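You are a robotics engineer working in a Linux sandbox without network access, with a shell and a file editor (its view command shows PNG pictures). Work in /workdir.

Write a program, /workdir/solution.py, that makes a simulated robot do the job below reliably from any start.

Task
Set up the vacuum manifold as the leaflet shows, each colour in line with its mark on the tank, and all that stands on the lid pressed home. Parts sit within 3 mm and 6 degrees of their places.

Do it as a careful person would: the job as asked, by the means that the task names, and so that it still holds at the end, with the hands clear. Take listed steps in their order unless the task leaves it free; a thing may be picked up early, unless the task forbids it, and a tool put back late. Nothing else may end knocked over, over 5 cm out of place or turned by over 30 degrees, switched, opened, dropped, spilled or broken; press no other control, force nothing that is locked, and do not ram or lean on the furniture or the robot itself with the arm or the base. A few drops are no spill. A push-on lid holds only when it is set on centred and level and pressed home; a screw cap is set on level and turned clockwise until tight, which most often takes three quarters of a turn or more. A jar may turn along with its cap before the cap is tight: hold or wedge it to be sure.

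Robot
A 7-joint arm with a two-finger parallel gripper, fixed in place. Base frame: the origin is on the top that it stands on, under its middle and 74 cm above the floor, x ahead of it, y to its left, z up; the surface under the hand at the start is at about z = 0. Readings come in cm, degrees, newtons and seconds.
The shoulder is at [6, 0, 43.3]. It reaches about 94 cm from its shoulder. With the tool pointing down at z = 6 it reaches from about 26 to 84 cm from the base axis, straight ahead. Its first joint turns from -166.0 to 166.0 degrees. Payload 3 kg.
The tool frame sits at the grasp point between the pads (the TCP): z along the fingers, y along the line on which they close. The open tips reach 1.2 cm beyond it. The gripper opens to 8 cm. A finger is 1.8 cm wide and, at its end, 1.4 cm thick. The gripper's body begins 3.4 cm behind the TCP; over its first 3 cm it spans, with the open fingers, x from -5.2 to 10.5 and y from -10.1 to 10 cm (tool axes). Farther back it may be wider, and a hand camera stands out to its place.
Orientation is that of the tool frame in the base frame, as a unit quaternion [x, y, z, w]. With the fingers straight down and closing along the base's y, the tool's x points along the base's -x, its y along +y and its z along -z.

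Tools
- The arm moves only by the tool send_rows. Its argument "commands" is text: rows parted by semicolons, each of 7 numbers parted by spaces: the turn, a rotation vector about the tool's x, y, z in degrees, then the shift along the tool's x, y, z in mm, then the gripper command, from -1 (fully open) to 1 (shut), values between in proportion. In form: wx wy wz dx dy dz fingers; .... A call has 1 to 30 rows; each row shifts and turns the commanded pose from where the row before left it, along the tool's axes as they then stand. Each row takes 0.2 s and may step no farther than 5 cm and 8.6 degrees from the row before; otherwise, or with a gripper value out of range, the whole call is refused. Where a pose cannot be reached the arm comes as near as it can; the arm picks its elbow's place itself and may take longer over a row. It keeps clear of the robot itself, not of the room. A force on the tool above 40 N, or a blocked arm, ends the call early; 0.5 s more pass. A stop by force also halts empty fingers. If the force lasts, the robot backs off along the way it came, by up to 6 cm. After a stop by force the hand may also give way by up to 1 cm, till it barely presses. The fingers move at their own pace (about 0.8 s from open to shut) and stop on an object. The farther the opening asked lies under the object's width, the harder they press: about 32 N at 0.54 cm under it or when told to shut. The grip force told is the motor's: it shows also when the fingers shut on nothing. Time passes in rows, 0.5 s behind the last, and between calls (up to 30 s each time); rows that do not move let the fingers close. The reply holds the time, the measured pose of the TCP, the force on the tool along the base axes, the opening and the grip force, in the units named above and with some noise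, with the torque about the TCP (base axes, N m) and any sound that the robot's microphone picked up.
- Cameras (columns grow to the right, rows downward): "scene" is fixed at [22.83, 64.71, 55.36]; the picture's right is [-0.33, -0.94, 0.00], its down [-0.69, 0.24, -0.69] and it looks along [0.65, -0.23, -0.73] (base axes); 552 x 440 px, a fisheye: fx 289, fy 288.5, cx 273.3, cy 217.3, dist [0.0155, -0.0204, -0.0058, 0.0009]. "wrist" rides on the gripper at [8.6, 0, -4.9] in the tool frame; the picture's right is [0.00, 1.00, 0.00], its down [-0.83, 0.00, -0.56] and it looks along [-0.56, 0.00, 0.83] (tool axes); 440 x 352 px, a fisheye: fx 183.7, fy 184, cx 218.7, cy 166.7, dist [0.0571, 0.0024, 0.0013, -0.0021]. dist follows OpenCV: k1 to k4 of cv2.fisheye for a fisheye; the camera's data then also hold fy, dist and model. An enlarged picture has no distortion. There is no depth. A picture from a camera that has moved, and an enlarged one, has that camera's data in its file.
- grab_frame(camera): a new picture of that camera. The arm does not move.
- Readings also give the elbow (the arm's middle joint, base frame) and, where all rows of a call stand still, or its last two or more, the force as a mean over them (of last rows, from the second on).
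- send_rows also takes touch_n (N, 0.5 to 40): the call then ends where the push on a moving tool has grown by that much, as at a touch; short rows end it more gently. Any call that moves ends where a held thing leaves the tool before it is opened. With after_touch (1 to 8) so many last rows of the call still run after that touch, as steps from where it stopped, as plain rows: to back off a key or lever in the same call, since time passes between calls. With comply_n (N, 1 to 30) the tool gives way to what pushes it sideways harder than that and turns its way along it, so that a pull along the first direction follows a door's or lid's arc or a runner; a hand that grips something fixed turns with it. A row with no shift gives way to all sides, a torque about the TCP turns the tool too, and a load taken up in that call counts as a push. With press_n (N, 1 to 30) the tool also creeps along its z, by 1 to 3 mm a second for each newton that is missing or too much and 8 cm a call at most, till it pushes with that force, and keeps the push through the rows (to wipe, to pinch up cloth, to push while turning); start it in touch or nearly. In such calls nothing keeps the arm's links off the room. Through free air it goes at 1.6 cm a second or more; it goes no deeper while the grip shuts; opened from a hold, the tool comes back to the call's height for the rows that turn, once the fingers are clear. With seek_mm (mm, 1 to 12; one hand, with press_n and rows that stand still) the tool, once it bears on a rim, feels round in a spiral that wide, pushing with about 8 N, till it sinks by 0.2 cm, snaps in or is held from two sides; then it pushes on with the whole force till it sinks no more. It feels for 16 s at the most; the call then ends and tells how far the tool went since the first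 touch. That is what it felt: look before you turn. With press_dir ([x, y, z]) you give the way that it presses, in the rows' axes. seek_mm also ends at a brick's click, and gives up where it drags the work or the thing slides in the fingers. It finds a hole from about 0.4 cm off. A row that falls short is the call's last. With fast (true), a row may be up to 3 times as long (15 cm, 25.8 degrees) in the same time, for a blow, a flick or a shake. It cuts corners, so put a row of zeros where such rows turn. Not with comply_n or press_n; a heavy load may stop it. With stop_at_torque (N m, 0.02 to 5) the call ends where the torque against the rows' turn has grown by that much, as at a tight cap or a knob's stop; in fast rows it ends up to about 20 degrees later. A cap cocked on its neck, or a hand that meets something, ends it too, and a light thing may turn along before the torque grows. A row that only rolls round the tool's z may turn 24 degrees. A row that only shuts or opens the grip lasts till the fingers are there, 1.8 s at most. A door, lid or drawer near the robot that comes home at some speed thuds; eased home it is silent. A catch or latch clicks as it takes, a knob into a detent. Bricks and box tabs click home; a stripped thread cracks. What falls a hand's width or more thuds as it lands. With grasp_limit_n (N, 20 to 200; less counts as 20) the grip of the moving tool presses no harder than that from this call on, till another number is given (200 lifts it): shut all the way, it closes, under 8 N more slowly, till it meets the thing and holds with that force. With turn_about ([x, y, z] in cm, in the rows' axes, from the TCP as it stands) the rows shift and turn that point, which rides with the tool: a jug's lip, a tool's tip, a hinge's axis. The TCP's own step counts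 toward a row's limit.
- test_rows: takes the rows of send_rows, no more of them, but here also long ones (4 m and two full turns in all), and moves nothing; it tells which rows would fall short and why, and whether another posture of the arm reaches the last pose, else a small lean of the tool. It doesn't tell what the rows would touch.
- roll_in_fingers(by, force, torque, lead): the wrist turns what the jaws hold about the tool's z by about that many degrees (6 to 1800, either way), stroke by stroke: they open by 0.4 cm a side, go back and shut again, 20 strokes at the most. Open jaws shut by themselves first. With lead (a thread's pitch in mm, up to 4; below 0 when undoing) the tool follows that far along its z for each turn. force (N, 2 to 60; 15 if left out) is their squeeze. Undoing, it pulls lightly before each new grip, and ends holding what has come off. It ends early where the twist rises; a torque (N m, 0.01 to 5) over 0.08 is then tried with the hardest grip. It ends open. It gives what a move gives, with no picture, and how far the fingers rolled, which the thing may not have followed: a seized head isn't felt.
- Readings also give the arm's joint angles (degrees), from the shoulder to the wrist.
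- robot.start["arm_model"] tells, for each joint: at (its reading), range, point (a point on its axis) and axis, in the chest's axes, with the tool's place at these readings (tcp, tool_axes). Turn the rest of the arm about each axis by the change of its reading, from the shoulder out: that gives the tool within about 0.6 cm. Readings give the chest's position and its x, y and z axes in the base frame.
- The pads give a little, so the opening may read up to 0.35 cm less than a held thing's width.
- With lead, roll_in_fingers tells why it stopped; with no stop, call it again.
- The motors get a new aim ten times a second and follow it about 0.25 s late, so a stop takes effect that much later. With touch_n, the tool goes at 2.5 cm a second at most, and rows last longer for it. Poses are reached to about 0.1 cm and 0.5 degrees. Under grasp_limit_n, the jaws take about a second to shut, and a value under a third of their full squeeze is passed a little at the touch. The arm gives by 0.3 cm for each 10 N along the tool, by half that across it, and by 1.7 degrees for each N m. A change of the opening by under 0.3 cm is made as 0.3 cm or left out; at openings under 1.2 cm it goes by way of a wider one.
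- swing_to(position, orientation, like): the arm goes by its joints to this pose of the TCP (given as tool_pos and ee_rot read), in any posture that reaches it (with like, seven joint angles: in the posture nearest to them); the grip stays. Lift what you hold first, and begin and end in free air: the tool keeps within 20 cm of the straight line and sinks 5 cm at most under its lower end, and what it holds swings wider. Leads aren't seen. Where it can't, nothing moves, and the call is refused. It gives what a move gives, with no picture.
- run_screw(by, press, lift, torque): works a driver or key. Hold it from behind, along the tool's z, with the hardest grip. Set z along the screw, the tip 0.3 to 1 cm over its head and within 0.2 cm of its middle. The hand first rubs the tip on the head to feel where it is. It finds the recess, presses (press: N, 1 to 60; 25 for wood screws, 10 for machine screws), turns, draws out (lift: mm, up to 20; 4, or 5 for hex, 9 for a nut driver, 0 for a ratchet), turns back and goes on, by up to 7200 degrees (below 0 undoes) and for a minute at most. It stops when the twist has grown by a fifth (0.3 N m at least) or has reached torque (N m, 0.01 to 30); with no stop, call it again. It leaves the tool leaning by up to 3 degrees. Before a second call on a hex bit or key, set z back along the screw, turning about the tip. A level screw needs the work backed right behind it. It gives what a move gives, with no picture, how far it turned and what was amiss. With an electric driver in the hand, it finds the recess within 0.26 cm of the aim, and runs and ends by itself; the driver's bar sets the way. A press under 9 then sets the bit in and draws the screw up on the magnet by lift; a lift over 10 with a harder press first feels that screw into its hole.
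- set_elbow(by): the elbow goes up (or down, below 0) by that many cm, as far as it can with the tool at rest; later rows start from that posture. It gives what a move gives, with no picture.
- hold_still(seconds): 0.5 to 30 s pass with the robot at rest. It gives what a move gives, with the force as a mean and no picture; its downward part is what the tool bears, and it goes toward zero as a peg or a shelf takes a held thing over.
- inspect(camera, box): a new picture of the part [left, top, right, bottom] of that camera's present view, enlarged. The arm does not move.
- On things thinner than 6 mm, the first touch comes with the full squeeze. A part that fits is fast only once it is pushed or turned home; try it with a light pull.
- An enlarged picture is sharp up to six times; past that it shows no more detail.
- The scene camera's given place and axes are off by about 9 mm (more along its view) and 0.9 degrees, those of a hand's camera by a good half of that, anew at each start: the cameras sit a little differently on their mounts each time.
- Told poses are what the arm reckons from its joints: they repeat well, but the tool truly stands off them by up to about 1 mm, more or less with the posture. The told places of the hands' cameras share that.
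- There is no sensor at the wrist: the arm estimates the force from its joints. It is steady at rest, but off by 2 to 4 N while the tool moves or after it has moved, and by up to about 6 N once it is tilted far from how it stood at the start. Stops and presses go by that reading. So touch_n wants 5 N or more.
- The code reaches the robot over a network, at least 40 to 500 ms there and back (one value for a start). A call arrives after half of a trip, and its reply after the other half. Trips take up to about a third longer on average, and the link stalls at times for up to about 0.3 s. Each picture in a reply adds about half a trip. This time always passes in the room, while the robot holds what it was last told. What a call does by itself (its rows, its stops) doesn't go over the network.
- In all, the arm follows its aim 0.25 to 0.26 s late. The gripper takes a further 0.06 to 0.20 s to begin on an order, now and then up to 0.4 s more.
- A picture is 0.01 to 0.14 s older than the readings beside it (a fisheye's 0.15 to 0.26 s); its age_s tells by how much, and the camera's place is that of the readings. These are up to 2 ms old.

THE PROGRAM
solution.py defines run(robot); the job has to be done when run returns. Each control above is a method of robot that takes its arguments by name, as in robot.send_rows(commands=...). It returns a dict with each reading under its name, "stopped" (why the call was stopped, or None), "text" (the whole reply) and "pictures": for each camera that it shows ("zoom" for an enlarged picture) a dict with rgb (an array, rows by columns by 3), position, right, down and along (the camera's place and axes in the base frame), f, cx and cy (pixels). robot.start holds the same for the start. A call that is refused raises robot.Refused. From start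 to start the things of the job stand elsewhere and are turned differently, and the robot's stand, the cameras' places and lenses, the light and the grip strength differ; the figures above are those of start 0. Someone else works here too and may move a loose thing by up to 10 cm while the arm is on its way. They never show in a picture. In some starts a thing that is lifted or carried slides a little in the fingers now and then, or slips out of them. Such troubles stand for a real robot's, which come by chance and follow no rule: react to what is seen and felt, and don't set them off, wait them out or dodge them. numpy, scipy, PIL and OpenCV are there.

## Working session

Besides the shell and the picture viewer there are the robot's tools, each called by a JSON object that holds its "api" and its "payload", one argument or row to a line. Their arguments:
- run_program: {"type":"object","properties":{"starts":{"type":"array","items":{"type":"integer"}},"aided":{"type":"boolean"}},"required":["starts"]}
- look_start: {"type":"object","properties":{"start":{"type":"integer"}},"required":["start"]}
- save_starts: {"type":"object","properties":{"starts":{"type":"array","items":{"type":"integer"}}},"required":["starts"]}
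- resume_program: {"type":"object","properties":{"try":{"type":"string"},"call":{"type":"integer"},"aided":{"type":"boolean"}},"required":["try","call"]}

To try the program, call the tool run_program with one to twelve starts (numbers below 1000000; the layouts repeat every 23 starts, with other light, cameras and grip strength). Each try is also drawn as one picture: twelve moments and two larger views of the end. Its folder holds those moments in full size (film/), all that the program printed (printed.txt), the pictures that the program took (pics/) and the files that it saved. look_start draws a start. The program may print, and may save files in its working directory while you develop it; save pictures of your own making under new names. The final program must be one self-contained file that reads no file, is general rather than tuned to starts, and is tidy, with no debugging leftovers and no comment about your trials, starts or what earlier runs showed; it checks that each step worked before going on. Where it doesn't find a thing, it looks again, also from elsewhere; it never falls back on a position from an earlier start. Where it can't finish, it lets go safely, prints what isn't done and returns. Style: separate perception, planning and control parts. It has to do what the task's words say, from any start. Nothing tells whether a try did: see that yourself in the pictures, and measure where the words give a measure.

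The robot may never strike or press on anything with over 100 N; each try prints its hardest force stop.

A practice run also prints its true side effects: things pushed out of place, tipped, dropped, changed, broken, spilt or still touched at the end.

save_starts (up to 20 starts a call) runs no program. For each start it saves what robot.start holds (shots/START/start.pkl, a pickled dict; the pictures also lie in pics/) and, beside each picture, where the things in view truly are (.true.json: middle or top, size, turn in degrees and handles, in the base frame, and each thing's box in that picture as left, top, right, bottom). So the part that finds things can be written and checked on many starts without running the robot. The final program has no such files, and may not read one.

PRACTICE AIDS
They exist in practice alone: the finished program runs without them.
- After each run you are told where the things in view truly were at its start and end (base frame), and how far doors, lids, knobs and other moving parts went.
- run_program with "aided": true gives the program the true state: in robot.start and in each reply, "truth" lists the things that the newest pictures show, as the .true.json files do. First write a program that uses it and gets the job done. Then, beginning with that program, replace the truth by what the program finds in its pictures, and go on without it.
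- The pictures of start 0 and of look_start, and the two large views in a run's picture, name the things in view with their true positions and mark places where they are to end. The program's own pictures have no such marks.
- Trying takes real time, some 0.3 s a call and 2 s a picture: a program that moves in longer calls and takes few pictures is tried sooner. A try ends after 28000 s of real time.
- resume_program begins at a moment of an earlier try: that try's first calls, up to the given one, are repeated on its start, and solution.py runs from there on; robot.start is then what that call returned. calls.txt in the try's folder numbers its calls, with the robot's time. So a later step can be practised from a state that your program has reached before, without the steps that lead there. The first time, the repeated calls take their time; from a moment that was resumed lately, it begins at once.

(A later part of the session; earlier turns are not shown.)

```bash
cd /workdir; cat src/a_base.py src/b_models.py
```

```text
"""Sets up the vacuum manifold as its leaflet shows.

The carrier goes into the tank, the vials into the carrier and the lid onto the tank; then
the gauge, the stoppers, the taps and the cartridges are pressed home on the lid.

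Lengths are in cm. A pose is a 4 x 4 matrix. The frame of the tank, the carrier and the lid
has x towards the blue end and y away from the side that bears the tank's colour marks.
"""
import heapq
import itertools
from collections import namedtuple

import cv2
import numpy as np
from scipy.spatial.transform import Rotation


class Trouble(Exception):
    """A step did not work; it may be tried again."""


class Dropped(Trouble):
    """The fingers no longer hold what they held."""


class Lost(Trouble):
    """A thing is not where it was last seen."""

    def __init__(self, thing):
        super().__init__(f"the {thing.name} is not where it was")
        self.thing = thing


class Stuck(Exception):
    """The job cannot be carried on."""


# ======================================================================================
# Geometry
# ======================================================================================

SHOULDER = np.array([6.0, 0.0])


def shift(x=0.0, y=0.0, z=0.0, yaw=0.0):
    """An upright pose; yaw is in degrees."""
    c, s = np.cos(np.radians(yaw)), np.sin(np.radians(yaw))
    return np.array([[c, -s, 0, x], [s, c, 0, y], [0, 0, 1, z], [0, 0, 0, 1.0]])


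def nudge(step):
    """The pose made of a shift and a rotation vector in degrees."""
    pose = shift(*step[:3])
    pose[:3, :3] = cv2.Rodrigues(np.radians(np.asarray(step[3:6], float)))[0]
    return pose


def step_between(start, end):
    """The shift and the rotation vector that lead from one pose to another, in its axes."""
    between = invert(start) @ end
    turn = Rotation.from_matrix(between[:3, :3]).as_rotvec(degrees=True)
    return np.r_[between[:3, 3], turn]


def invert(pose):
    return np.linalg.inv(pose)


def apply(pose, points):
    return np.asarray(points, float) @ pose[:3, :3].T + pose[:3, 3]


def raised(pose, by):
    return shift(z=by) @ pose


def at_height(pose, z):
    return raised(pose, z - pose[2, 3])


def wrapped(angle, middle=0.0):
    return (angle - middle + 180) % 360 - 180 + middle


def yaw_of(pose):
    return np.degrees(np.arctan2(pose[1, 0], pose[0, 0]))


def tilt_of(pose):
    return np.degrees(np.arccos(np.clip(pose[2, 2], -1, 1)))


def hand_pose(point, heading, lean=0.0):
    """The tool at a point, its camera facing the heading, its fingers leaning that way."""
    return shift(*point, heading) @ nudge([0, 0, 0, 0, 180 - lean, 0])


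def heading_of(hand):
    return np.degrees(np.arctan2(-hand[0, 1], hand[1, 1]))


def to_polar(hand):
    """Radius and azimuth about the shoulder, height, the wrist's twist and the lean."""
    x, y = hand[:2, 3] - SHOULDER
    azimuth, heading = np.degrees(np.arctan2(y, x)), heading_of(hand)
    fingers = (shift(yaw=-heading) @ hand)[:3, 2]
    return np.array([np.hypot(x, y), azimuth, hand[2, 3], wrapped(azimuth - heading, -45),
                     np.degrees(np.arctan2(fingers[0], -fingers[2]))])


def from_polar(radius, azimuth, z, twist=0.0, lean=0.0):
    x, y = SHOULDER + radius * shift(yaw=azimuth)[:2, 0]
    return hand_pose([x, y, z], azimuth - twist, lean)


class Block:
    """A box or a post that the hand must keep off. Unless it is clear it blocks the view."""

    def __init__(self, pose, half, rounding=0.0, clear=False):
        self.pose, self.half = pose, np.asarray(half, float)
        self.rounding, self.clear = rounding, clear

    @classmethod
    def box(cls, x, y, half_x, half_y, bottom, top, rounding=0.0):
        return cls(shift(x, y, (bottom + top) / 2), [half_x, half_y, (top - bottom) / 2], rounding)

    @classmethod
    def post(cls, x, y, radius, bottom, top):
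        return cls.box(x, y, radius, radius, bottom, top, radius)

    def placed(self, pose):
        return Block(pose @ self.pose, self.half, self.rounding, self.clear)

    def corners(self):
        return apply(self.pose, np.array(list(itertools.product((-1, 1), repeat=3))) * self.half)

    def skin(self, spacing):
        """Points on the block's faces."""
        lines = [np.linspace(-h, h, int(np.ceil(2 * h / spacing)) + 1) for h in self.half]
        grid = np.stack(np.meshgrid(*lines), -1).reshape(-1, 3)
        grid = grid[np.isclose(np.abs(grid), self.half).any(1)]
        if self.rounding:
            reach = np.linalg.norm(grid[:, :2], axis=1, keepdims=True)
            grid[:, :2] *= self.rounding / np.maximum(reach, self.rounding)
        return apply(self.pose, grid)

    def distance(self, points):
        """How far each point lies outside the block."""
        local = self.pose[:3, :3].T @ (points - self.pose[:3, 3]).T
        x, y, z = np.maximum(np.abs(local) - self.half[:, None]
                             + [[self.rounding], [self.rounding], [0]], 0)
        return np.sqrt(np.maximum(np.sqrt(x * x + y * y) - self.rounding, 0) ** 2 + z * z)

    def hides(self, points, eye):
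        """Which points the block hides from an eye; those on its own faces stay visible."""
        local, half = invert(self.pose), self.half - 0.1
        points = apply(local, points)
        ray = apply(local, eye) - points + 1e-9
        first, second = (-half - points) / ray, (half - points) / ray
        enter, leave = np.minimum(first, second).max(1), np.maximum(first, second).min(1)
        if self.rounding:
            square = (ray[:, :2] ** 2).sum(1)
            middle = -(points[:, :2] * ray[:, :2]).sum(1) / square
            chord = middle ** 2 + (half[0] ** 2 - (points[:, :2] ** 2).sum(1)) / square
            chord = np.sqrt(np.maximum(chord, 0))
            enter, leave = np.maximum(enter, middle - chord), np.minimum(leave, middle + chord)
        return np.maximum(enter, 0) < np.minimum(leave, 1)


# ======================================================================================
# Models: the measures of the kit and of the robot, and the edges that a camera sees
# ======================================================================================

TONES = {name: np.array(weights, float) for name, weights in dict(
    red=(1, -1, 0), yellow=(.5, .5, -1), green=(-1, 1, 0), blue=(-1, 0, 1),
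    white=(0, 0, 1), light=(.4, .4, .2), dark=(-.4, -.4, -.2), any=(0, 0, 0)).items()}
HUES = dict(red=2, yellow=48, green=130, blue=215)
STATIONS = dict(red=-6.8, yellow=-3.6, green=3.6, blue=6.8)
END_PORTS = (-10.0, 10.0)
TRAY_COLUMNS, TRAY_ROW, TRAY_TOP = (-7.5, -2.5, 2.5, 7.5), 2.75, 1.8
TANK_FLOOR, TANK_RIM, MARK_HEIGHT = 1.2, 8.6, 1.65
CARRIER_FLOOR, CARRIER_TOP, CARRIER_WIDTH = 0.4, 3.2, 5.9
LID_SPIGOT, LID_TOP, PORT_TOP, SOCKET_TOP = 0.6, 1.8, 2.7, 3.8

# height: from foot to top; entry: how deep the foot goes into its seat; grip: the height
# of the TCP over the foot; lean_rise: what it grows by for each degree that the hand leans;
# width: between the pads; push: the force, in N, under which it slides in; slack: how far
# short of home it may then stand; snaps: it is a push fit; keyed: its turn matters.
Kind = namedtuple("Kind", "name height entry grip lean_rise width push slack snaps keyed")
CARRIER = Kind("carrier", 6.4, TANK_RIM - TANK_FLOOR, 6.2, 0.005, 1.3, 7, 0.45, False, True)
VIAL = Kind("vial", 5.8, CARRIER_TOP - CARRIER_FLOOR, 5.8, 0.02, 1.6, 7, 0.45, False, False)
LID = Kind("lid", SOCKET_TOP, LID_SPIGOT, 3.3, 0.01, 2.44, 7, 0.18, False, True)
GAUGE = Kind("gauge", 3.7, 1.1, 3.2, 0.0, 3.95, 7, 0.4, True, True)
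STOPPER = Kind("stopper", 2.5, 0.8, 2.3, 0.01, 1.26, 7, 0.3, True, False)
TAP = Kind("tap", 3.8, 0.8, 3.65, 0.01, 1.26, 7, 0.3, True, True)
CARTRIDGE = Kind("cartridge", 6.6, 0.8, 5.5, 0.0, 1.56, 14, 0.35, True, False)
COLOURED_BANDS = {VIAL: (4.0, 5.4), TAP: (2.4, 3.7), CARTRIDGE: (3.2, 6.2)}
# The sections of a part from its foot up: top, radius and tone (None: the part's colour).
PROFILES = {VIAL: [(3.6, 0.8, "any"), (5.62, 0.81, None)],
            STOPPER: [(0.8, 0.2, "white"), (2.5, 0.63, "dark")],
            TAP: [(0.8, 0.2, "white"), (3.8, 0.63, None)],
            CARTRIDGE: [(0.8, 0.2, "white"), (2.62, 0.78, "white"), (6.65, 0.78, None)]}
RESTING_TILTS = (0, 45, 70, 90, 111, 180)  # on its foot, propped up, lying, on its lever or head

SHOULDER_HEIGHT, ARM_LENGTHS, ELBOW_OFFSET = 43.3, (31.6, 38.4), 8.25
WRIST_OFFSET, HAND_LENGTH, FINGER_TIP, CAMERA_OFFSET = 8.8, 20.7, 1.2, 8.6
JOINT_RANGES = np.array([[-160, 160], [-96, 96], [-160, 160], [36, 172.5], [-120, 120],
                         [-30, 175], [-204, 114]])
STAND_PLATE = Block.box(-2.6, 4.3, 17.4, 17.4, 6.7, 10.0)
STAND = [STAND_PLATE, Block.post(0, 0, 11.0, 0, 6.7), Block.post(*SHOULDER, 8.5, 10.0, 50.0)]
HAND_BODY = [Block.box(0, 0, 2.1, 10.3, -11.5, -3.4), Block.box(-4.2, 0, 1.1, 2.0, -8.8, -4.4),
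             Block(nudge([9.45, 0, -6.6, 0, -34, 0]), [1.7, 2.0, 1.3])]
WRIST = Block.post(0, 0, 5.2, -26.0, -11.5)
BEHIND_TANK = Block.box(-3, 26, 21, 10, 0, 27)  # where the leaflet stands, in the tank's frame


def finger_blocks(opening):
    """The pads and the slanting shanks of the two fingers, in the tool frame."""
    blocks = []
    for side in (-1, 1):
        blocks.append(Block.box(0, side * (opening / 2 + 0.73), 0.9, 0.73, -0.7, 1.2))
        blocks.append(Block(nudge([0, side * (opening / 2 + 1.8), -1.7, side * 33, 0, 0]),
                            [1.05, 0.35, 1.25]))
    return blocks


Samples = namedtuple("Samples", "points tangents outward tones")


class Outline:
    """Points on a thing's edges. Each has a tone that is stronger inside than outside."""

    def __init__(self):
        self.rows = np.zeros((0, 5, 3))
        self.tubes = []

    def _add(self, points, tangents, outward, tone, facing):
        columns = np.broadcast_arrays(points, tangents, outward, tone, facing)
        self.rows = np.concatenate([self.rows, np.stack(columns, 1)])
        return self

    @staticmethod
    def _circle(x, y, z, radius, count):
        angles = np.arange(count) * 2 * np.pi / count
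        radial = np.c_[np.cos(angles), np.sin(angles), np.zeros(count)]
        return [x, y, z] + radius * radial, np.cross([0, 0, 1], radial), radial

    def disc(self, x, y, z, radius, tone, count=24, far_only=False):
        """The border of a level disc."""
        points, tangents, radial = self._circle(x, y, z, radius, count)
        return self._add(points, tangents, radial, tone, [0, 0, 0.2] - radial * far_only)

    def hem(self, z, radius, tone, way, count=40):
        """The lower (way -1) or upper (way 1) border of a band round the z axis."""
        points, tangents, radial = self._circle(0, 0, z, radius, count)
        return self._add(points, tangents, [0, 0, way], tone, radial)

    def line(self, start, end, outward, tone, count, facing=(0, 0, 0)):
        start, end = np.array(start, float), np.array(end, float)
        points = np.linspace(start, end, count + 2)[1:-1]
        return self._add(points, (end - start) / np.linalg.norm(end - start), outward, tone, facing)

    def rectangle(self, half_x, half_y, z, tone, facing=0, counts=(22, 12)):
        """The border of a level plate; facing 1 keeps its near sides, -1 its far sides."""
        for side in (-1, 1):
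            across, along = np.array([0, side, 0]), np.array([side, 0, 0])
            self.line([-half_x, side * half_y, z], [half_x, side * half_y, z], across, tone,
                      counts[0], facing * across)
            self.line([side * half_x, -half_y, z], [side * half_x, half_y, z], along, tone,
                      counts[1], facing * along)
        return self

    def tube(self, bottom, top, radius, tone, count=8):
        """The two flanks of a cylinder round the z axis."""
        self.tubes.append((np.eye(4), np.linspace(bottom, top, count + 2)[1:-1], radius, tone))
        return self

    def join(self, other, pose):
        rows = other.rows.copy()
        rows[:, 0] = apply(pose, rows[:, 0])
        rows[:, [1, 2, 4]] = rows[:, [1, 2, 4]] @ pose[:3, :3].T
        self.rows = np.concatenate([self.rows, rows])
        self.tubes += [(pose @ tube[0],) + tube[1:] for tube in other.tubes]
        return self

    def rims(self):
        """The outline without the flanks of its cylinders."""
        outline = Outline()
        outline.rows = self.rows
        return outline

    def seen_from(self, eye):
        """The samples that face an eye, given in the thing's frame."""
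        sight = eye - self.rows[:, 0]
        sight /= np.linalg.norm(sight, axis=1, keepdims=True)
        grazing = np.where(np.abs(self.rows[:, 2, 2]) > 0.5, 0.2, 0.0)
        rows = [self.rows[(self.rows[:, 4] * sight).sum(1) >= grazing, :4]]
        for pose, heights, radius, tone in self.tubes:
            x, y, _ = apply(invert(pose), eye)
            if np.hypot(x, y) < 3 * radius:
                continue
            for side in (-1, 1):
                angle = np.arctan2(y, x) + side * np.arccos(radius / np.hypot(x, y))
                outward = pose[:3, :3] @ [np.cos(angle), np.sin(angle), 0]
                points = pose[:3, 3] + radius * outward + np.outer(heights, pose[:3, 2])
                rows.append(np.stack(np.broadcast_arrays(points, pose[:3, 2], outward, tone), 1))
        return Samples(*np.concatenate(rows).transpose(1, 0, 2))


class Thing:
    """Something on the bench. It stands by itself, or at a seat on its holder."""

    def __init__(self, name, outline, blocks, level, kind=None, colour=None):
        self.name, self.outline, self.own_blocks, self.level = name, outline, blocks, level
        self.kind, self.colour = kind, colour
        self.holder, self.seat, self.toppled = None, None, False
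        self.small = kind not in (None, CARRIER, LID)

    @property
    def pose(self):
        if self.holder is None or self.seat is None:
            return self.seat
        return self.holder.pose @ self.seat

    def put(self, pose, holder=None):
        self.holder = holder
        self.seat = pose if holder is None or pose is None else invert(holder.pose) @ pose

    def seen_at(self, pose):
        """Notes a new place; whatever bears the thing has moved along with it."""
        if self.holder is None:
            self.seat = pose
        else:
            self.holder.seen_at(pose @ invert(self.seat))

    def root(self):
        """What stands on the bench and bears the thing."""
        return self if self.holder is None else self.holder.root()

    def landmark(self):
        """The large thing that shows best where this one stands: itself or what bears it."""
        return self.holder and self.holder.landmark() if self.small else self

    def depth(self):
        """How far the thing has to rise to come free of what holds it."""
        return 0.0 if self.holder is None else self.holder.level - self.seat[2, 3]

    def resting_frame(self):
        """The upright frame under the middle of a fallen part, its x towards the part's top."""
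        ends = apply(self.pose, [[0, 0, 0], [0, 0, self.kind.height]])
        x, y, _ = ends[1] - ends[0]
        lowest = np.r_[ends, self.blocks()[0].corners()][:, 2].min()
        return shift(*ends.mean(0)[:2], lowest, np.degrees(np.arctan2(y, x)))

    def blocks(self, pose=None):
        pose = self.pose if pose is None else pose
        return [] if pose is None else [block.placed(pose) for block in self.own_blocks]

    def corners(self, pose=None):
        return np.concatenate([block.corners() for block in self.blocks(pose)])


def make_tank():
    outline = Outline().rectangle(11.7, 4.0, TANK_RIM, TONES["dark"])
    outline.rectangle(11.0, 3.3, TANK_RIM, TONES["light"])
    blocks = [Block.box(0, 0, 12.5, 5.0, 0, 0.8), Block.box(13.1, 0, 1.5, 0.8, 5.0, 7.0)]
    for side in (-1, 1):
        blocks.append(Block.box(0, side * 3.65, 11.7, 0.35, TANK_RIM - 0.6, TANK_RIM))
        blocks.append(Block.box(side * 11.35, 0, 0.35, 4.0, TANK_RIM - 0.6, TANK_RIM))
        for wall in (Block.box(0, side * 3.65, 11.7, 0.35, 0.8, TANK_RIM - 0.6),
                     Block.box(side * 11.35, 0, 0.35, 4.0, 0.8, TANK_RIM - 0.6)):
            blocks.append(Block(wall.pose, wall.half, clear=True))
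    return Thing("tank", outline, blocks, TANK_RIM)


def colour_rings(z, outer, inner):
    outline = Outline()
    for colour, x in STATIONS.items():
        outline.disc(x, 0, z, outer, TONES[colour]).disc(x, 0, z, inner, -TONES[colour], 18)
    return outline


def make_carrier():
    outline = colour_rings(CARRIER_TOP, 1.5, 0.95)
    outline.rectangle(10.8, 2.9, CARRIER_TOP, TONES["white"], -1, (14, 6))
    blocks = [Block.box(0, 0, 10.8, 3.1, 0, CARRIER_TOP),
              Block.box(0, 0, 1.1, 0.65, CARRIER_TOP, CARRIER.height)]
    return Thing("carrier", outline, blocks, CARRIER_TOP, CARRIER)


def make_lid():
    outline = colour_rings(LID_TOP, 1.42, 0.87)
    outline.rectangle(11.7, 3.98, LID_TOP, TONES["white"], -1, (14, 6))
    blocks = [Block.box(0, 0, 11.7, 4.0, 0, LID_TOP), Block.post(0, 0, 1.22, LID_TOP, SOCKET_TOP)]
    for x in (*STATIONS.values(), *END_PORTS):
        outline.disc(x, 0, PORT_TOP - 0.08, 0.21, TONES["dark"], 8)
        blocks.append(Block.post(x, 0, 0.55, LID_TOP, PORT_TOP - 0.03))
    return Thing("lid", outline, blocks, LID_TOP, LID)


def make_part(kind, colour=None):
    """A small part, in a frame at its foot."""
    outline, tone = Outline(), TONES.get(colour)
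    if kind is VIAL:
        outline.tube(3.6, 5.6, 0.81, tone).hem(3.6, 0.81, tone, -1).hem(5.62, 0.81, tone, 1)
        outline.disc(0, 0, 5.8, 0.8, TONES["any"], 24, True)
        blocks = [Block.post(0, 0, 0.8, 0, 5.8)]
    elif kind is TAP:
        outline.tube(0.8, 1.5, 0.63, tone, 4).tube(2.4, 3.8, 0.63, tone, 6)
        outline.hem(0.8, 0.63, tone, -1).disc(0, 0, 3.8, 0.63, tone, 24, True)
        outline.disc(0, 0, 3.72, 0.21, -tone, 10)
        blocks = [Block.post(0, 0, 0.63, 0.8, 3.8), Block.box(0, -0.35, 0.35, 1.2, 1.5, 2.2),
                  Block.box(0, -1.35, 0.8, 0.15, 1.55, 2.15)]
    elif kind is CARTRIDGE:
        outline.tube(2.8, 6.0, 0.78, tone, 12).hem(2.65, 0.78, tone, -1)
        outline.disc(0, 0, 6.65, 0.635, -tone).disc(0, 0, 6.65, 1.0, tone, 24, True)
        blocks = [Block.post(0, 0, 0.78, 0.8, 6.4), Block.post(0, 0, 1.0, 6.4, 6.65)]
    elif kind is STOPPER:
        outline.tube(1.0, 2.4, 0.63, TONES["dark"]).hem(0.95, 0.63, TONES["dark"], -1)
        outline.disc(0, 0, 2.55, 0.63, TONES["dark"], 24, True)
        blocks = [Block.post(0, 0, 0.63, 0.8, 2.5)]
    else:
        outline.disc(0, 0, 3.8, 1.84, TONES["white"], 32).hem(2.05, 1.97, TONES["any"], -1)
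        outline.disc(0, 0, 3.8, 1.9, TONES["any"], 32, True)
        blocks = [Block.post(0, 0, 2.0, 2.0, 3.75), Block.post(0, 0, 0.6, 1.1, 2.0)]
    name = kind.name if colour is None else f"{colour} {kind.name}"
    return Thing(name, outline, blocks, kind.height, kind, colour)


def side_outline(part):
    """The flanks and hems of a part, which show however it has fallen."""
    outline, bottom = Outline(), 0.0
    for top, radius, tone in PROFILES.get(part.kind, []):
        tone, count = TONES[tone or part.colour], int(30 * radius)
        outline.tube(bottom, top, radius, tone, int(4 * (top - bottom)))
        outline.hem(bottom, radius, tone, -1, count).hem(top, radius, tone, 1, count)
        bottom = top
    return outline if bottom else part.outline


def at_rest(kind, tilt):
    """The pose of a part that rests over the origin, its top tilted towards x."""
    middle = np.abs(shift(yaw=tilt)[0, :2]) @ [kind.height / 2, kind.width / 2]
    return nudge([0, 0, middle, 0, tilt, 0]) @ shift(z=-kind.height / 2)


def postures(part):
    """The outlines of a part on its foot and on its side, each with the level of most edges."""
    lying = Outline().join(side_outline(part), at_rest(part.kind, 90)), part.kind.width / 2
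    return [(part.outline, part.outline.rows[:, 0, 2].mean())] + [lying] * (part.kind in PROFILES)


def lever_outline():
    """A tap's lever from above: the handle and the barrel that bears it."""
    tone, z = TONES["any"], 1.95
    outline = Outline().line([-0.8, -1.37, z], [0.8, -1.37, z], [0, -1, 0], tone, 12)
    for side in (-1, 1):
        outline.line([side * 0.4, -1.1, z], [side * 0.8, -1.1, z], [0, 1, 0], tone, 4)
        outline.line([side * 0.8, -1.37, z], [side * 0.8, -1.1, z], [side, 0, 0], tone, 2)
        outline.line([side * 0.36, -1.1, 1.85], [side * 0.36, -0.7, 1.85], [side, 0, 0], tone, 3)
    return outline


def needle_outline():
    """The red needle on the gauge's dial."""
    needle = Outline()
    for side in (-1, 1):
        y = side * 0.05
        needle.line([0.1, y, 3.8], [1.3, y, 3.8], [0, side, 0], TONES["red"], 12)
    return Outline().join(needle, shift(yaw=-45))


POINTERS = {TAP: lever_outline(), GAUGE: needle_outline()}


def close_outline(thing):
    """A thing's outline with the faint edges that show only when it is in the hand."""
    outline, tone = Outline().join(thing.outline, np.eye(4)), TONES["any"]
    if thing.kind is TAP:
        outline.hem(3.8, 0.63, tone, 1, 32)
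    elif thing.kind is CARTRIDGE:
        outline.hem(6.5, 0.98, tone, -1, 32).hem(6.65, 0.98, tone, 1, 32)
        outline.disc(0, 0, 6.65, 0.98, tone, 32, True)
    return outline


def make_tray():
    outline = Outline().rectangle(10.0, 5.0, TRAY_TOP, TONES["dark"], -1, (26, 16))
    return Thing("tray", outline, [Block.box(0, 0, 10.0, 5.0, 0, TRAY_TOP)], TRAY_TOP)


def tray_row(side, depth, columns=TRAY_COLUMNS):
    return [shift(x, side * TRAY_ROW, TRAY_TOP - depth) for x in columns]


TRAY_PLANS = {
    "vial tray": {VIAL: tray_row(1, 1.4), TAP: tray_row(-1, TAP.entry)},
    "cartridge tray": {CARTRIDGE: tray_row(1, CARTRIDGE.entry),
                       STOPPER: tray_row(-1, STOPPER.entry, TRAY_COLUMNS[:2]),
                       GAUGE: tray_row(-1, GAUGE.entry, [6.0])},
}


class Bench:
    """All that is known of the things and of their places."""

    def __init__(self):
        self.forget()

    def forget(self):
        self.tank, self.carrier, self.lid = make_tank(), make_carrier(), make_lid()
        self.things = [self.tank, self.carrier, self.lid]
        self.border = None  # round the part of the table on which the things stood at first

    def note_border(self):
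        corners = np.concatenate([thing.corners() for thing in self.things])
        self.border = cv2.convexHull(np.float32(corners[:, :2]))

    def open_places(self, without):
        """Points on the table that lie far from its edges and from all things, the best first."""
        points = np.array([(x, y, 0.5) for x in range(15, 85, 4) for y in range(-72, 73, 4)])
        room = np.min([[cv2.pointPolygonTest(self.border, point[:2], True) for point in points],
                       *(block.distance(points) for block in self.blocks(without))], 0)
        return [points[index, :2] for index in np.argsort(-room) if room[index] > 3]

    def parts(self, kind, colour=None):
        return [thing for thing in self.things if thing.kind is kind and thing.colour == colour]

    def family(self, thing):
        """The thing and all that it bears."""
        borne = [self.family(other) for other in self.things if other.holder is thing]
        return sum(borne, [thing])

    def held(self):
        return [thing for thing in self.things
                if thing.holder is not None and not isinstance(thing.holder, Thing)]

    def blocks(self, without=()):
        """The blocks of all that stands, the robot's own stand among it."""
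        without = [*without, *self.held()]
        return STAND + [block for thing in self.things if thing not in without
                        for block in thing.blocks()]

    def outline(self, thing):
        """The edges of the thing and of all that sits on it without play, in its frame."""
        outline = Outline().join(thing.outline, np.eye(4))
        for other in self.things:
            if other.holder is thing and thing not in (self.tank, self.carrier):
                outline.join(self.outline(other), other.seat)
        return outline
```

```bash
cd /workdir; cat src/c_percept.py
```

```text
# ======================================================================================
# Perception
# ======================================================================================

class Picture:
    """One picture of the hand camera, with the camera's told pose and its lens.

    The riders are the blocks of the hand, and of what it held, when it was taken.
    """

    def __init__(self, data, riders=()):
        self.data, self.riders = data, list(riders)
        self.image = cv2.GaussianBlur(data["rgb"].astype(np.float32), (0, 0), 0.8)
        self.told = shift(*data["position"])
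        axes = np.array([data["right"], data["down"], data["along"]]).T
        self.told[:3, :3] = Rotation.from_matrix(axes).as_matrix()

    def project(self, points):
        """The pixels of points given in the camera's frame."""
        lens = self.data
        if "dist" in lens:
            radius = np.hypot(points[:, 0], points[:, 1]) + 1e-9
            angle = np.minimum(np.arctan2(radius, points[:, 2]), 1.5)
            scale = angle * np.polyval([*lens["dist"][::-1], 1], angle ** 2) / radius
        else:
            scale = 1 / np.maximum(points[:, 2], 1e-3)
        focal = [lens["f"], lens.get("fy", lens["f"])]
        return points[:, :2] * scale[:, None] * focal + [lens["cx"], lens["cy"]]

    def shows(self, pixels, border=4):
        rows, columns = self.image.shape[:2]
        inside = ((pixels > border) & (pixels < [columns - border - 1, rows - border - 1])).all(1)
        if "dist" in self.data:
            off_centre = np.linalg.norm(pixels - [self.data["cx"], self.data["cy"]], axis=1)
            inside &= off_centre < 1.15 * self.data["f"]
        return inside

    def sample(self, pixels):
        """The colours at an array of pixels that has two leading axes."""
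        return cv2.remap(self.image, pixels.astype(np.float32), None, cv2.INTER_LINEAR,
                         borderMode=cv2.BORDER_REPLICATE)


def unhidden(points, eye, blocks):
    free = np.ones(len(points), bool)
    for block in blocks:
        if not block.clear:
            free &= ~block.hides(points, eye)
    return free


# strength: the contrast of each edge, in units of the least that counts as an edge.
Edges = namedtuple("Edges", "points pixels normals strength")


def edge_directions(project, points, tangents, outward):
    """The directions along edges and out across them, as a projection shows them."""
    along, out = (project(points + 0.02 * way) - project(points) for way in (tangents, outward))
    along /= np.linalg.norm(along, axis=1, keepdims=True) + 1e-12
    normals = along[:, ::-1] * [1, -1]
    return along, normals * np.sign((normals * out).sum(1, keepdims=True))


def find_edges(picture, outline, blocks, in_camera, reach):
    """Looks for each visible sample's edge within so many pixels of where it should be."""
    eye = invert(in_camera)[:3, 3]
    samples = outline.seen_from(eye)
    pixels = picture.project(apply(in_camera, samples.points))
    visible = picture.shows(pixels) & unhidden(samples.points, eye, blocks)
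    if not visible.any():
        return Edges(np.zeros((0, 3)), np.zeros((0, 2)), np.zeros((0, 2)), np.zeros(0))
    points, tangents, outward, tones = (column[visible] for column in samples)
    pixels = pixels[visible]
    along, normals = edge_directions(lambda moved: picture.project(apply(in_camera, moved)),
                                     points, tangents, outward)
    offsets = np.arange(-reach - 1.5, reach + 1.6, 0.5)
    across = pixels[:, None] + offsets[:, None] * normals[:, None]
    colours = sum(picture.sample(across + k * along[:, None]) for k in (-1.5, 0, 1.5)) / 3
    change = colours[:, :-2] - colours[:, 2:]
    fall = np.where(tones.any(1, keepdims=True), (change * tones[:, None]).sum(2),
                    0.6 * np.linalg.norm(change, axis=2))
    before, middle, after = fall[:, :-2], fall[:, 1:-1], fall[:, 2:]
    peaks = np.where((middle >= before) & (middle > after), middle, 0)
    best = (peaks * np.exp(-0.5 * (offsets[2:-2] / reach) ** 2)).argmax(1)
    pick = np.arange(len(points)), best
    curve = np.minimum(before[pick] - 2 * middle[pick] + after[pick], -1e-6)
    offset = offsets[2:-2][best] + np.clip(0.25 * (before[pick] - after[pick]) / curve, -.25, .25)
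    floor = 1.0 + 0.012 * colours.mean((1, 2))
    return Edges(points, pixels + offset[:, None] * normals, normals, peaks[pick] / floor)


Sight = namedtuple("Sight", "picture outline blocks in_camera")


class Fit(namedtuple("Fit", "values support count")):
    @property
    def score(self):
        return self.support * self.count


def fit_edges(sights, spread, reaches):
    """Finds the values for which the outlines lie on the pictures' edges.

    Each sight's in_camera(values) is its thing's pose in the camera's frame; spread says
    how far from zero each value may be. The support is the share of the visible edges that
    agree, counted apart for the thing's x and y, whichever is the less.
    """
    spread = np.r_[spread, 0.5]
    values = np.zeros(len(spread))

    def misses(values, edges):
        return np.concatenate([
            ((sight.picture.project(apply(sight.in_camera(values), seen.points)) - seen.pixels)
             * seen.normals).sum(1) for sight, seen in zip(sights, edges)]) + values[-1]

    for reach in reaches:
        edges = [find_edges(*sight[:3], sight.in_camera(values), reach) for sight in sights]
        found = np.concatenate([seen.strength > 1 for seen in edges])
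        if found.sum() < 8:
            return Fit(values[:-1], 0.0, 0)
        miss = misses(values, edges)
        slopes = np.array([misses(values + 1e-3 * unit, edges) - miss
                           for unit in np.eye(len(values))]).T / 1e-3
        step = np.zeros(len(values))
        for scale in np.geomspace(reach, max(0.5, reach / 6), 10):
            weights = found / (1 + ((miss + slopes @ step) / scale) ** 2) / (2 * scale) ** 2
            normal = slopes.T @ (weights[:, None] * slopes) + np.diag(spread ** -2.0)
            step = -np.linalg.solve(normal, slopes.T @ (weights * miss) + values / spread ** 2)
        values = values + step
    tolerance = np.concatenate([np.full(len(seen.points), 0.9 + sight.picture.data["f"] / 700)
                                for sight, seen in zip(sights, edges)])
    agree = found & (np.abs(miss + slopes @ step) < tolerance)
    pull = slopes[:, :2] ** 2 * np.concatenate([
        (apply(sight.in_camera(values), seen.points) ** 2).sum(1, keepdims=True)
        / sight.picture.data["f"] ** 2 for sight, seen in zip(sights, edges)])
    support = (pull[agree].sum(0) / (pull.sum(0) + 0.04 * pull.sum() + 1e-9)).min()
    return Fit(values[:-1], support, int(agree.sum()))


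def edge_maps(picture, camera, grid, tones):
    """For each tone and each of 16 directions, how plainly it falls off on a level grid."""
    in_camera = apply(invert(camera), grid.reshape(-1, 3))
    pixels = picture.project(in_camera)
    shown = (picture.shows(pixels) & (in_camera[:, 2] > 0)).reshape(grid.shape[:2])
    plane = picture.sample(pixels.reshape(*grid.shape[:2], 2))
    floor = 0.2 * cv2.blur(plane.mean(2), (3, 3)) + 6
    cross, maps = cv2.getStructuringElement(cv2.MORPH_CROSS, (3, 3)), {}
    for tone in tones:
        channel = plane @ np.float32(tone if any(tone) else TONES["light"])
        dx, dy = (cv2.Sobel(channel, -1, *order, scale=-0.25) for order in ((1, 0), (0, 1)))
        gain = shown / (np.hypot(dx, dy) + floor)
        falls = [(dx * np.cos(way) + dy * np.sin(way)) * gain for way in np.arange(16) * np.pi / 8]
        maps[tone] = [cv2.dilate(np.float32(fall if any(tone) else abs(fall)), cross)
                      for fall in falls]
    return maps


def search_plane(picture, camera, outline, centre, level, radius, count):
    """The likeliest upright poses of an outline round a centre, best first.

    The picture is laid flat at the level over the centre at which most of the edges lie.
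    """
    def flat(points):
        rays = apply(shift(yaw=yaw), points) - eye
        return eye[:2] + rays[:, :2] * (level - eye[2]) / rays[:, 2:]

    eye, large = camera[:3, 3] - centre, np.abs(outline.rows[:, 0]).max() > 8
    cell, margin, turn = (0.4, 33, 3) if large else (0.16, 40, 8)
    size = 2 * int(radius / cell) + 1
    line = (np.arange(size + 2 * margin) - size // 2 - margin) * cell
    grid = np.stack(np.meshgrid(line, line, [level]), -1)[:, :, 0] + centre
    maps = edge_maps(picture, camera, grid, set(map(tuple, outline.rows[:, 3])))
    best, best_yaw = np.full((size, size), -1, "f"), np.zeros((size, size))
    for yaw in range(0, 360, turn):
        samples = outline.seen_from(apply(shift(yaw=-yaw), eye))
        cells = np.rint(flat(samples.points) / cell).astype(int) + margin
        x, y = edge_directions(flat, *samples[:3])[1].T
        score = np.zeros((size, size), "f")
        for (x, y), way, tone in zip(cells, np.rint(np.arctan2(y, x) * 8 / np.pi), samples.tones):
            score += maps[tuple(tone)][int(way)][y:y + size, x:x + size]
        best_yaw[score > best] = yaw
        np.maximum(best, score, out=best)
    poses = []
    for _ in range(count):
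        row, column = np.unravel_index(best.argmax(), best.shape)
        poses.append(shift(*grid[row + margin, column + margin, :2], centre[2],
                           best_yaw[row, column]))
        cv2.circle(best, (int(column), int(row)), 6, -1, -1)
    return poses


def colour_shares(picture, camera, points):
    """For each of the kit's colours, the share of the points that show it."""
    pixels = picture.project(apply(invert(camera), points))
    hue, saturation, value = cv2.cvtColor(picture.sample(pixels[None]), cv2.COLOR_RGB2HSV)[0].T
    vivid = picture.shows(pixels) & (saturation > 0.5) & (value > 20)
    return {colour: np.mean(vivid & (np.abs(wrapped(hue - middle)) < width))
            for (colour, middle), width in zip(HUES.items(), (20, 16, 45, 35))}


class Eye:
    """The hand camera: takes pictures and fits the models to them."""

    def __init__(self, robot, arm, bench):
        self.robot, self.arm, self.bench = robot, arm, bench
        self.lens = Picture(robot.start["pictures"]["wrist"])
        self.in_hand = invert(arm.pose) @ self.lens.told
        self.mount = np.eye(4)

    def camera(self, picture):
        return picture.told @ self.mount

    def hand_blocks(self):
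        return [block.placed(self.arm.pose)
                for block in HAND_BODY[:1] + finger_blocks(self.arm.opening)]

    def _riders(self):
        return self.hand_blocks() + [block for held in self.bench.held() for block in held.blocks()]

    def _picture(self, reply, name):
        self.arm.listen(reply)
        return Picture(reply["pictures"][name], self._riders())

    def _aim_at(self, hand, points):
        """The pixels of points with the hand at a pose, and the nearest that can be enlarged."""
        pixels = self.lens.project(apply(invert(hand @ self.in_hand @ self.mount), points))
        centre = np.array([self.lens.data["cx"], self.lens.data["cy"]])
        return pixels, np.clip(pixels, centre - [180, 152], centre + [180, 125])

    def would_show(self, hand, points):
        """The share of the points that a picture would show past the hand and its load."""
        pixels, inside = self._aim_at(hand, points)
        blocks = [block.placed(hand @ invert(self.arm.pose)) for block in self._riders()]
        return np.mean((pixels == inside).all(1)
                       & unhidden(points, (hand @ self.in_hand)[:3, 3], blocks))

    def wide(self):
        return self._picture(self.robot.grab_frame(camera="wrist"), "wrist")

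    def zoom(self, points):
        """An enlarged picture that takes in the points, as far as the lens allows."""
        pixels = self._aim_at(self.arm.pose, points)[1]
        box = [int(side) for side in (*(pixels.min(0) - 8), *(pixels.max(0) + 9))]
        return self._picture(self.robot.inspect(camera="wrist", box=box), "zoom")

    def zoom_at(self, point, radius):
        return self.zoom(Block(shift(*point), [radius, radius, 1.0]).corners())

    def fit(self, pictures, outline, pose, blocks, spread, reach, pivot=None):
        """The pose near the given one that suits the pictures, and how well it does.

        The spread is given along and about the axes of the pivot, the reach in cm.
        """
        def sight(picture):
            to_camera = invert(self.camera(picture)) @ pivot
            hiding = [block.placed(invert(pose)) for block in blocks + picture.riders]
            return Sight(picture, outline, hiding, lambda values: to_camera @ nudge(values) @ rest)

        pivot = pose if pivot is None else pivot
        rest = invert(pivot) @ pose
        distance = np.linalg.norm((self.camera(pictures[-1]) - pivot)[:3, 3])
        first = max(3.0, reach * pictures[-1].data["f"] / distance)
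        reaches = [first, *np.geomspace(first, 2.5, 2 + int(np.log2(first / 2.5) * 1.5)), 2.5]
        fit = fit_edges([sight(picture) for picture in pictures], spread, reaches)
        return pivot @ nudge(fit.values) @ rest, fit

    def sweep(self, picture, outline, poses, blocks, reach):
        """Of many poses, the one at which the most edges show within a reach, given in cm."""
        def score(pose):
            hiding = [block.placed(invert(pose)) for block in blocks]
            edges = find_edges(picture, outline, hiding, invert(camera) @ pose, pixels)
            return (edges.strength / (edges.strength + 10)).sum() / (len(edges.points) + 8)

        camera = self.camera(picture)
        distance = np.linalg.norm(camera[:3, 3] - apply(poses[0], outline.rows[:, 0].mean(0)))
        pixels = max(1.5, round(reach * picture.data["f"] / distance))
        return max(poses, key=score)

    def search(self, picture, outline, level, blocks, centre, radius, count):
        """Poses of a thing that stands anywhere round a centre, at its height, best first."""
        poses = search_plane(picture, self.camera(picture), outline, centre, level, radius, count)
        return sorted((self.fit([picture], outline, pose, blocks, [2, 2, 0.3, 0.02, 0.02, 5], 0.6)
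                       for pose in poses), key=lambda result: -result[1].support)

    def fit_fallen(self, pictures, part, frame):
        """The pose of a part that stands, leans or lies about an upright frame, or None."""
        outline, others, results = side_outline(part), self.bench.blocks([part]), []
        axis = [[0, 0, z] for z in np.linspace(0.8, part.kind.height - 0.3, 4)]
        for top, turn, tilt in itertools.product((0, TRAY_TOP), (0, 180), RESTING_TILTS):
            pose = at_height(frame, top) @ shift(yaw=turn) @ at_rest(part.kind, tilt)
            for _ in range(2):
                pose, fit = self.fit(pictures, outline, pose, others, [1, 1, 1, 10, 10, 0.01], 0.7,
                                     pose @ shift(z=part.kind.height / 2))
            if fit.support > 0.43 and fit.count > 40 and clearance(apply(pose, axis), others) > 0:
                results.append((fit.score, pose))
        return max(results, key=lambda result: result[0], default=(0, None))[1]

    def calibrate(self, pictures, tank):
        """Works out how the camera sits on its mount from pictures of the tank's rim."""
        def sight(picture):
            blocks = self.bench.blocks([tank]) + picture.riders
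            return Sight(picture, tank.outline, [block.placed(invert(pose)) for block in blocks],
                         lambda values: invert(picture.told @ mount @ nudge(values[3:9]))
                         @ pose @ shift(values[0], values[1], 0, values[2]))

        pose, mount = at_height(tank.pose, 0), self.mount
        fit = fit_edges([sight(picture) for picture in pictures],
                        [1, 1, 2, .6, .6, .6, .8, .8, .8], [16, 16, 12, 8, 6, 4, 3, 2.5, 2.5])
        if fit.support < 0.7:
            return False
        self.mount = mount @ nudge(fit.values[3:9])
        tank.put(pose @ shift(fit.values[0], fit.values[1], 0, fit.values[2]))
        return True
```

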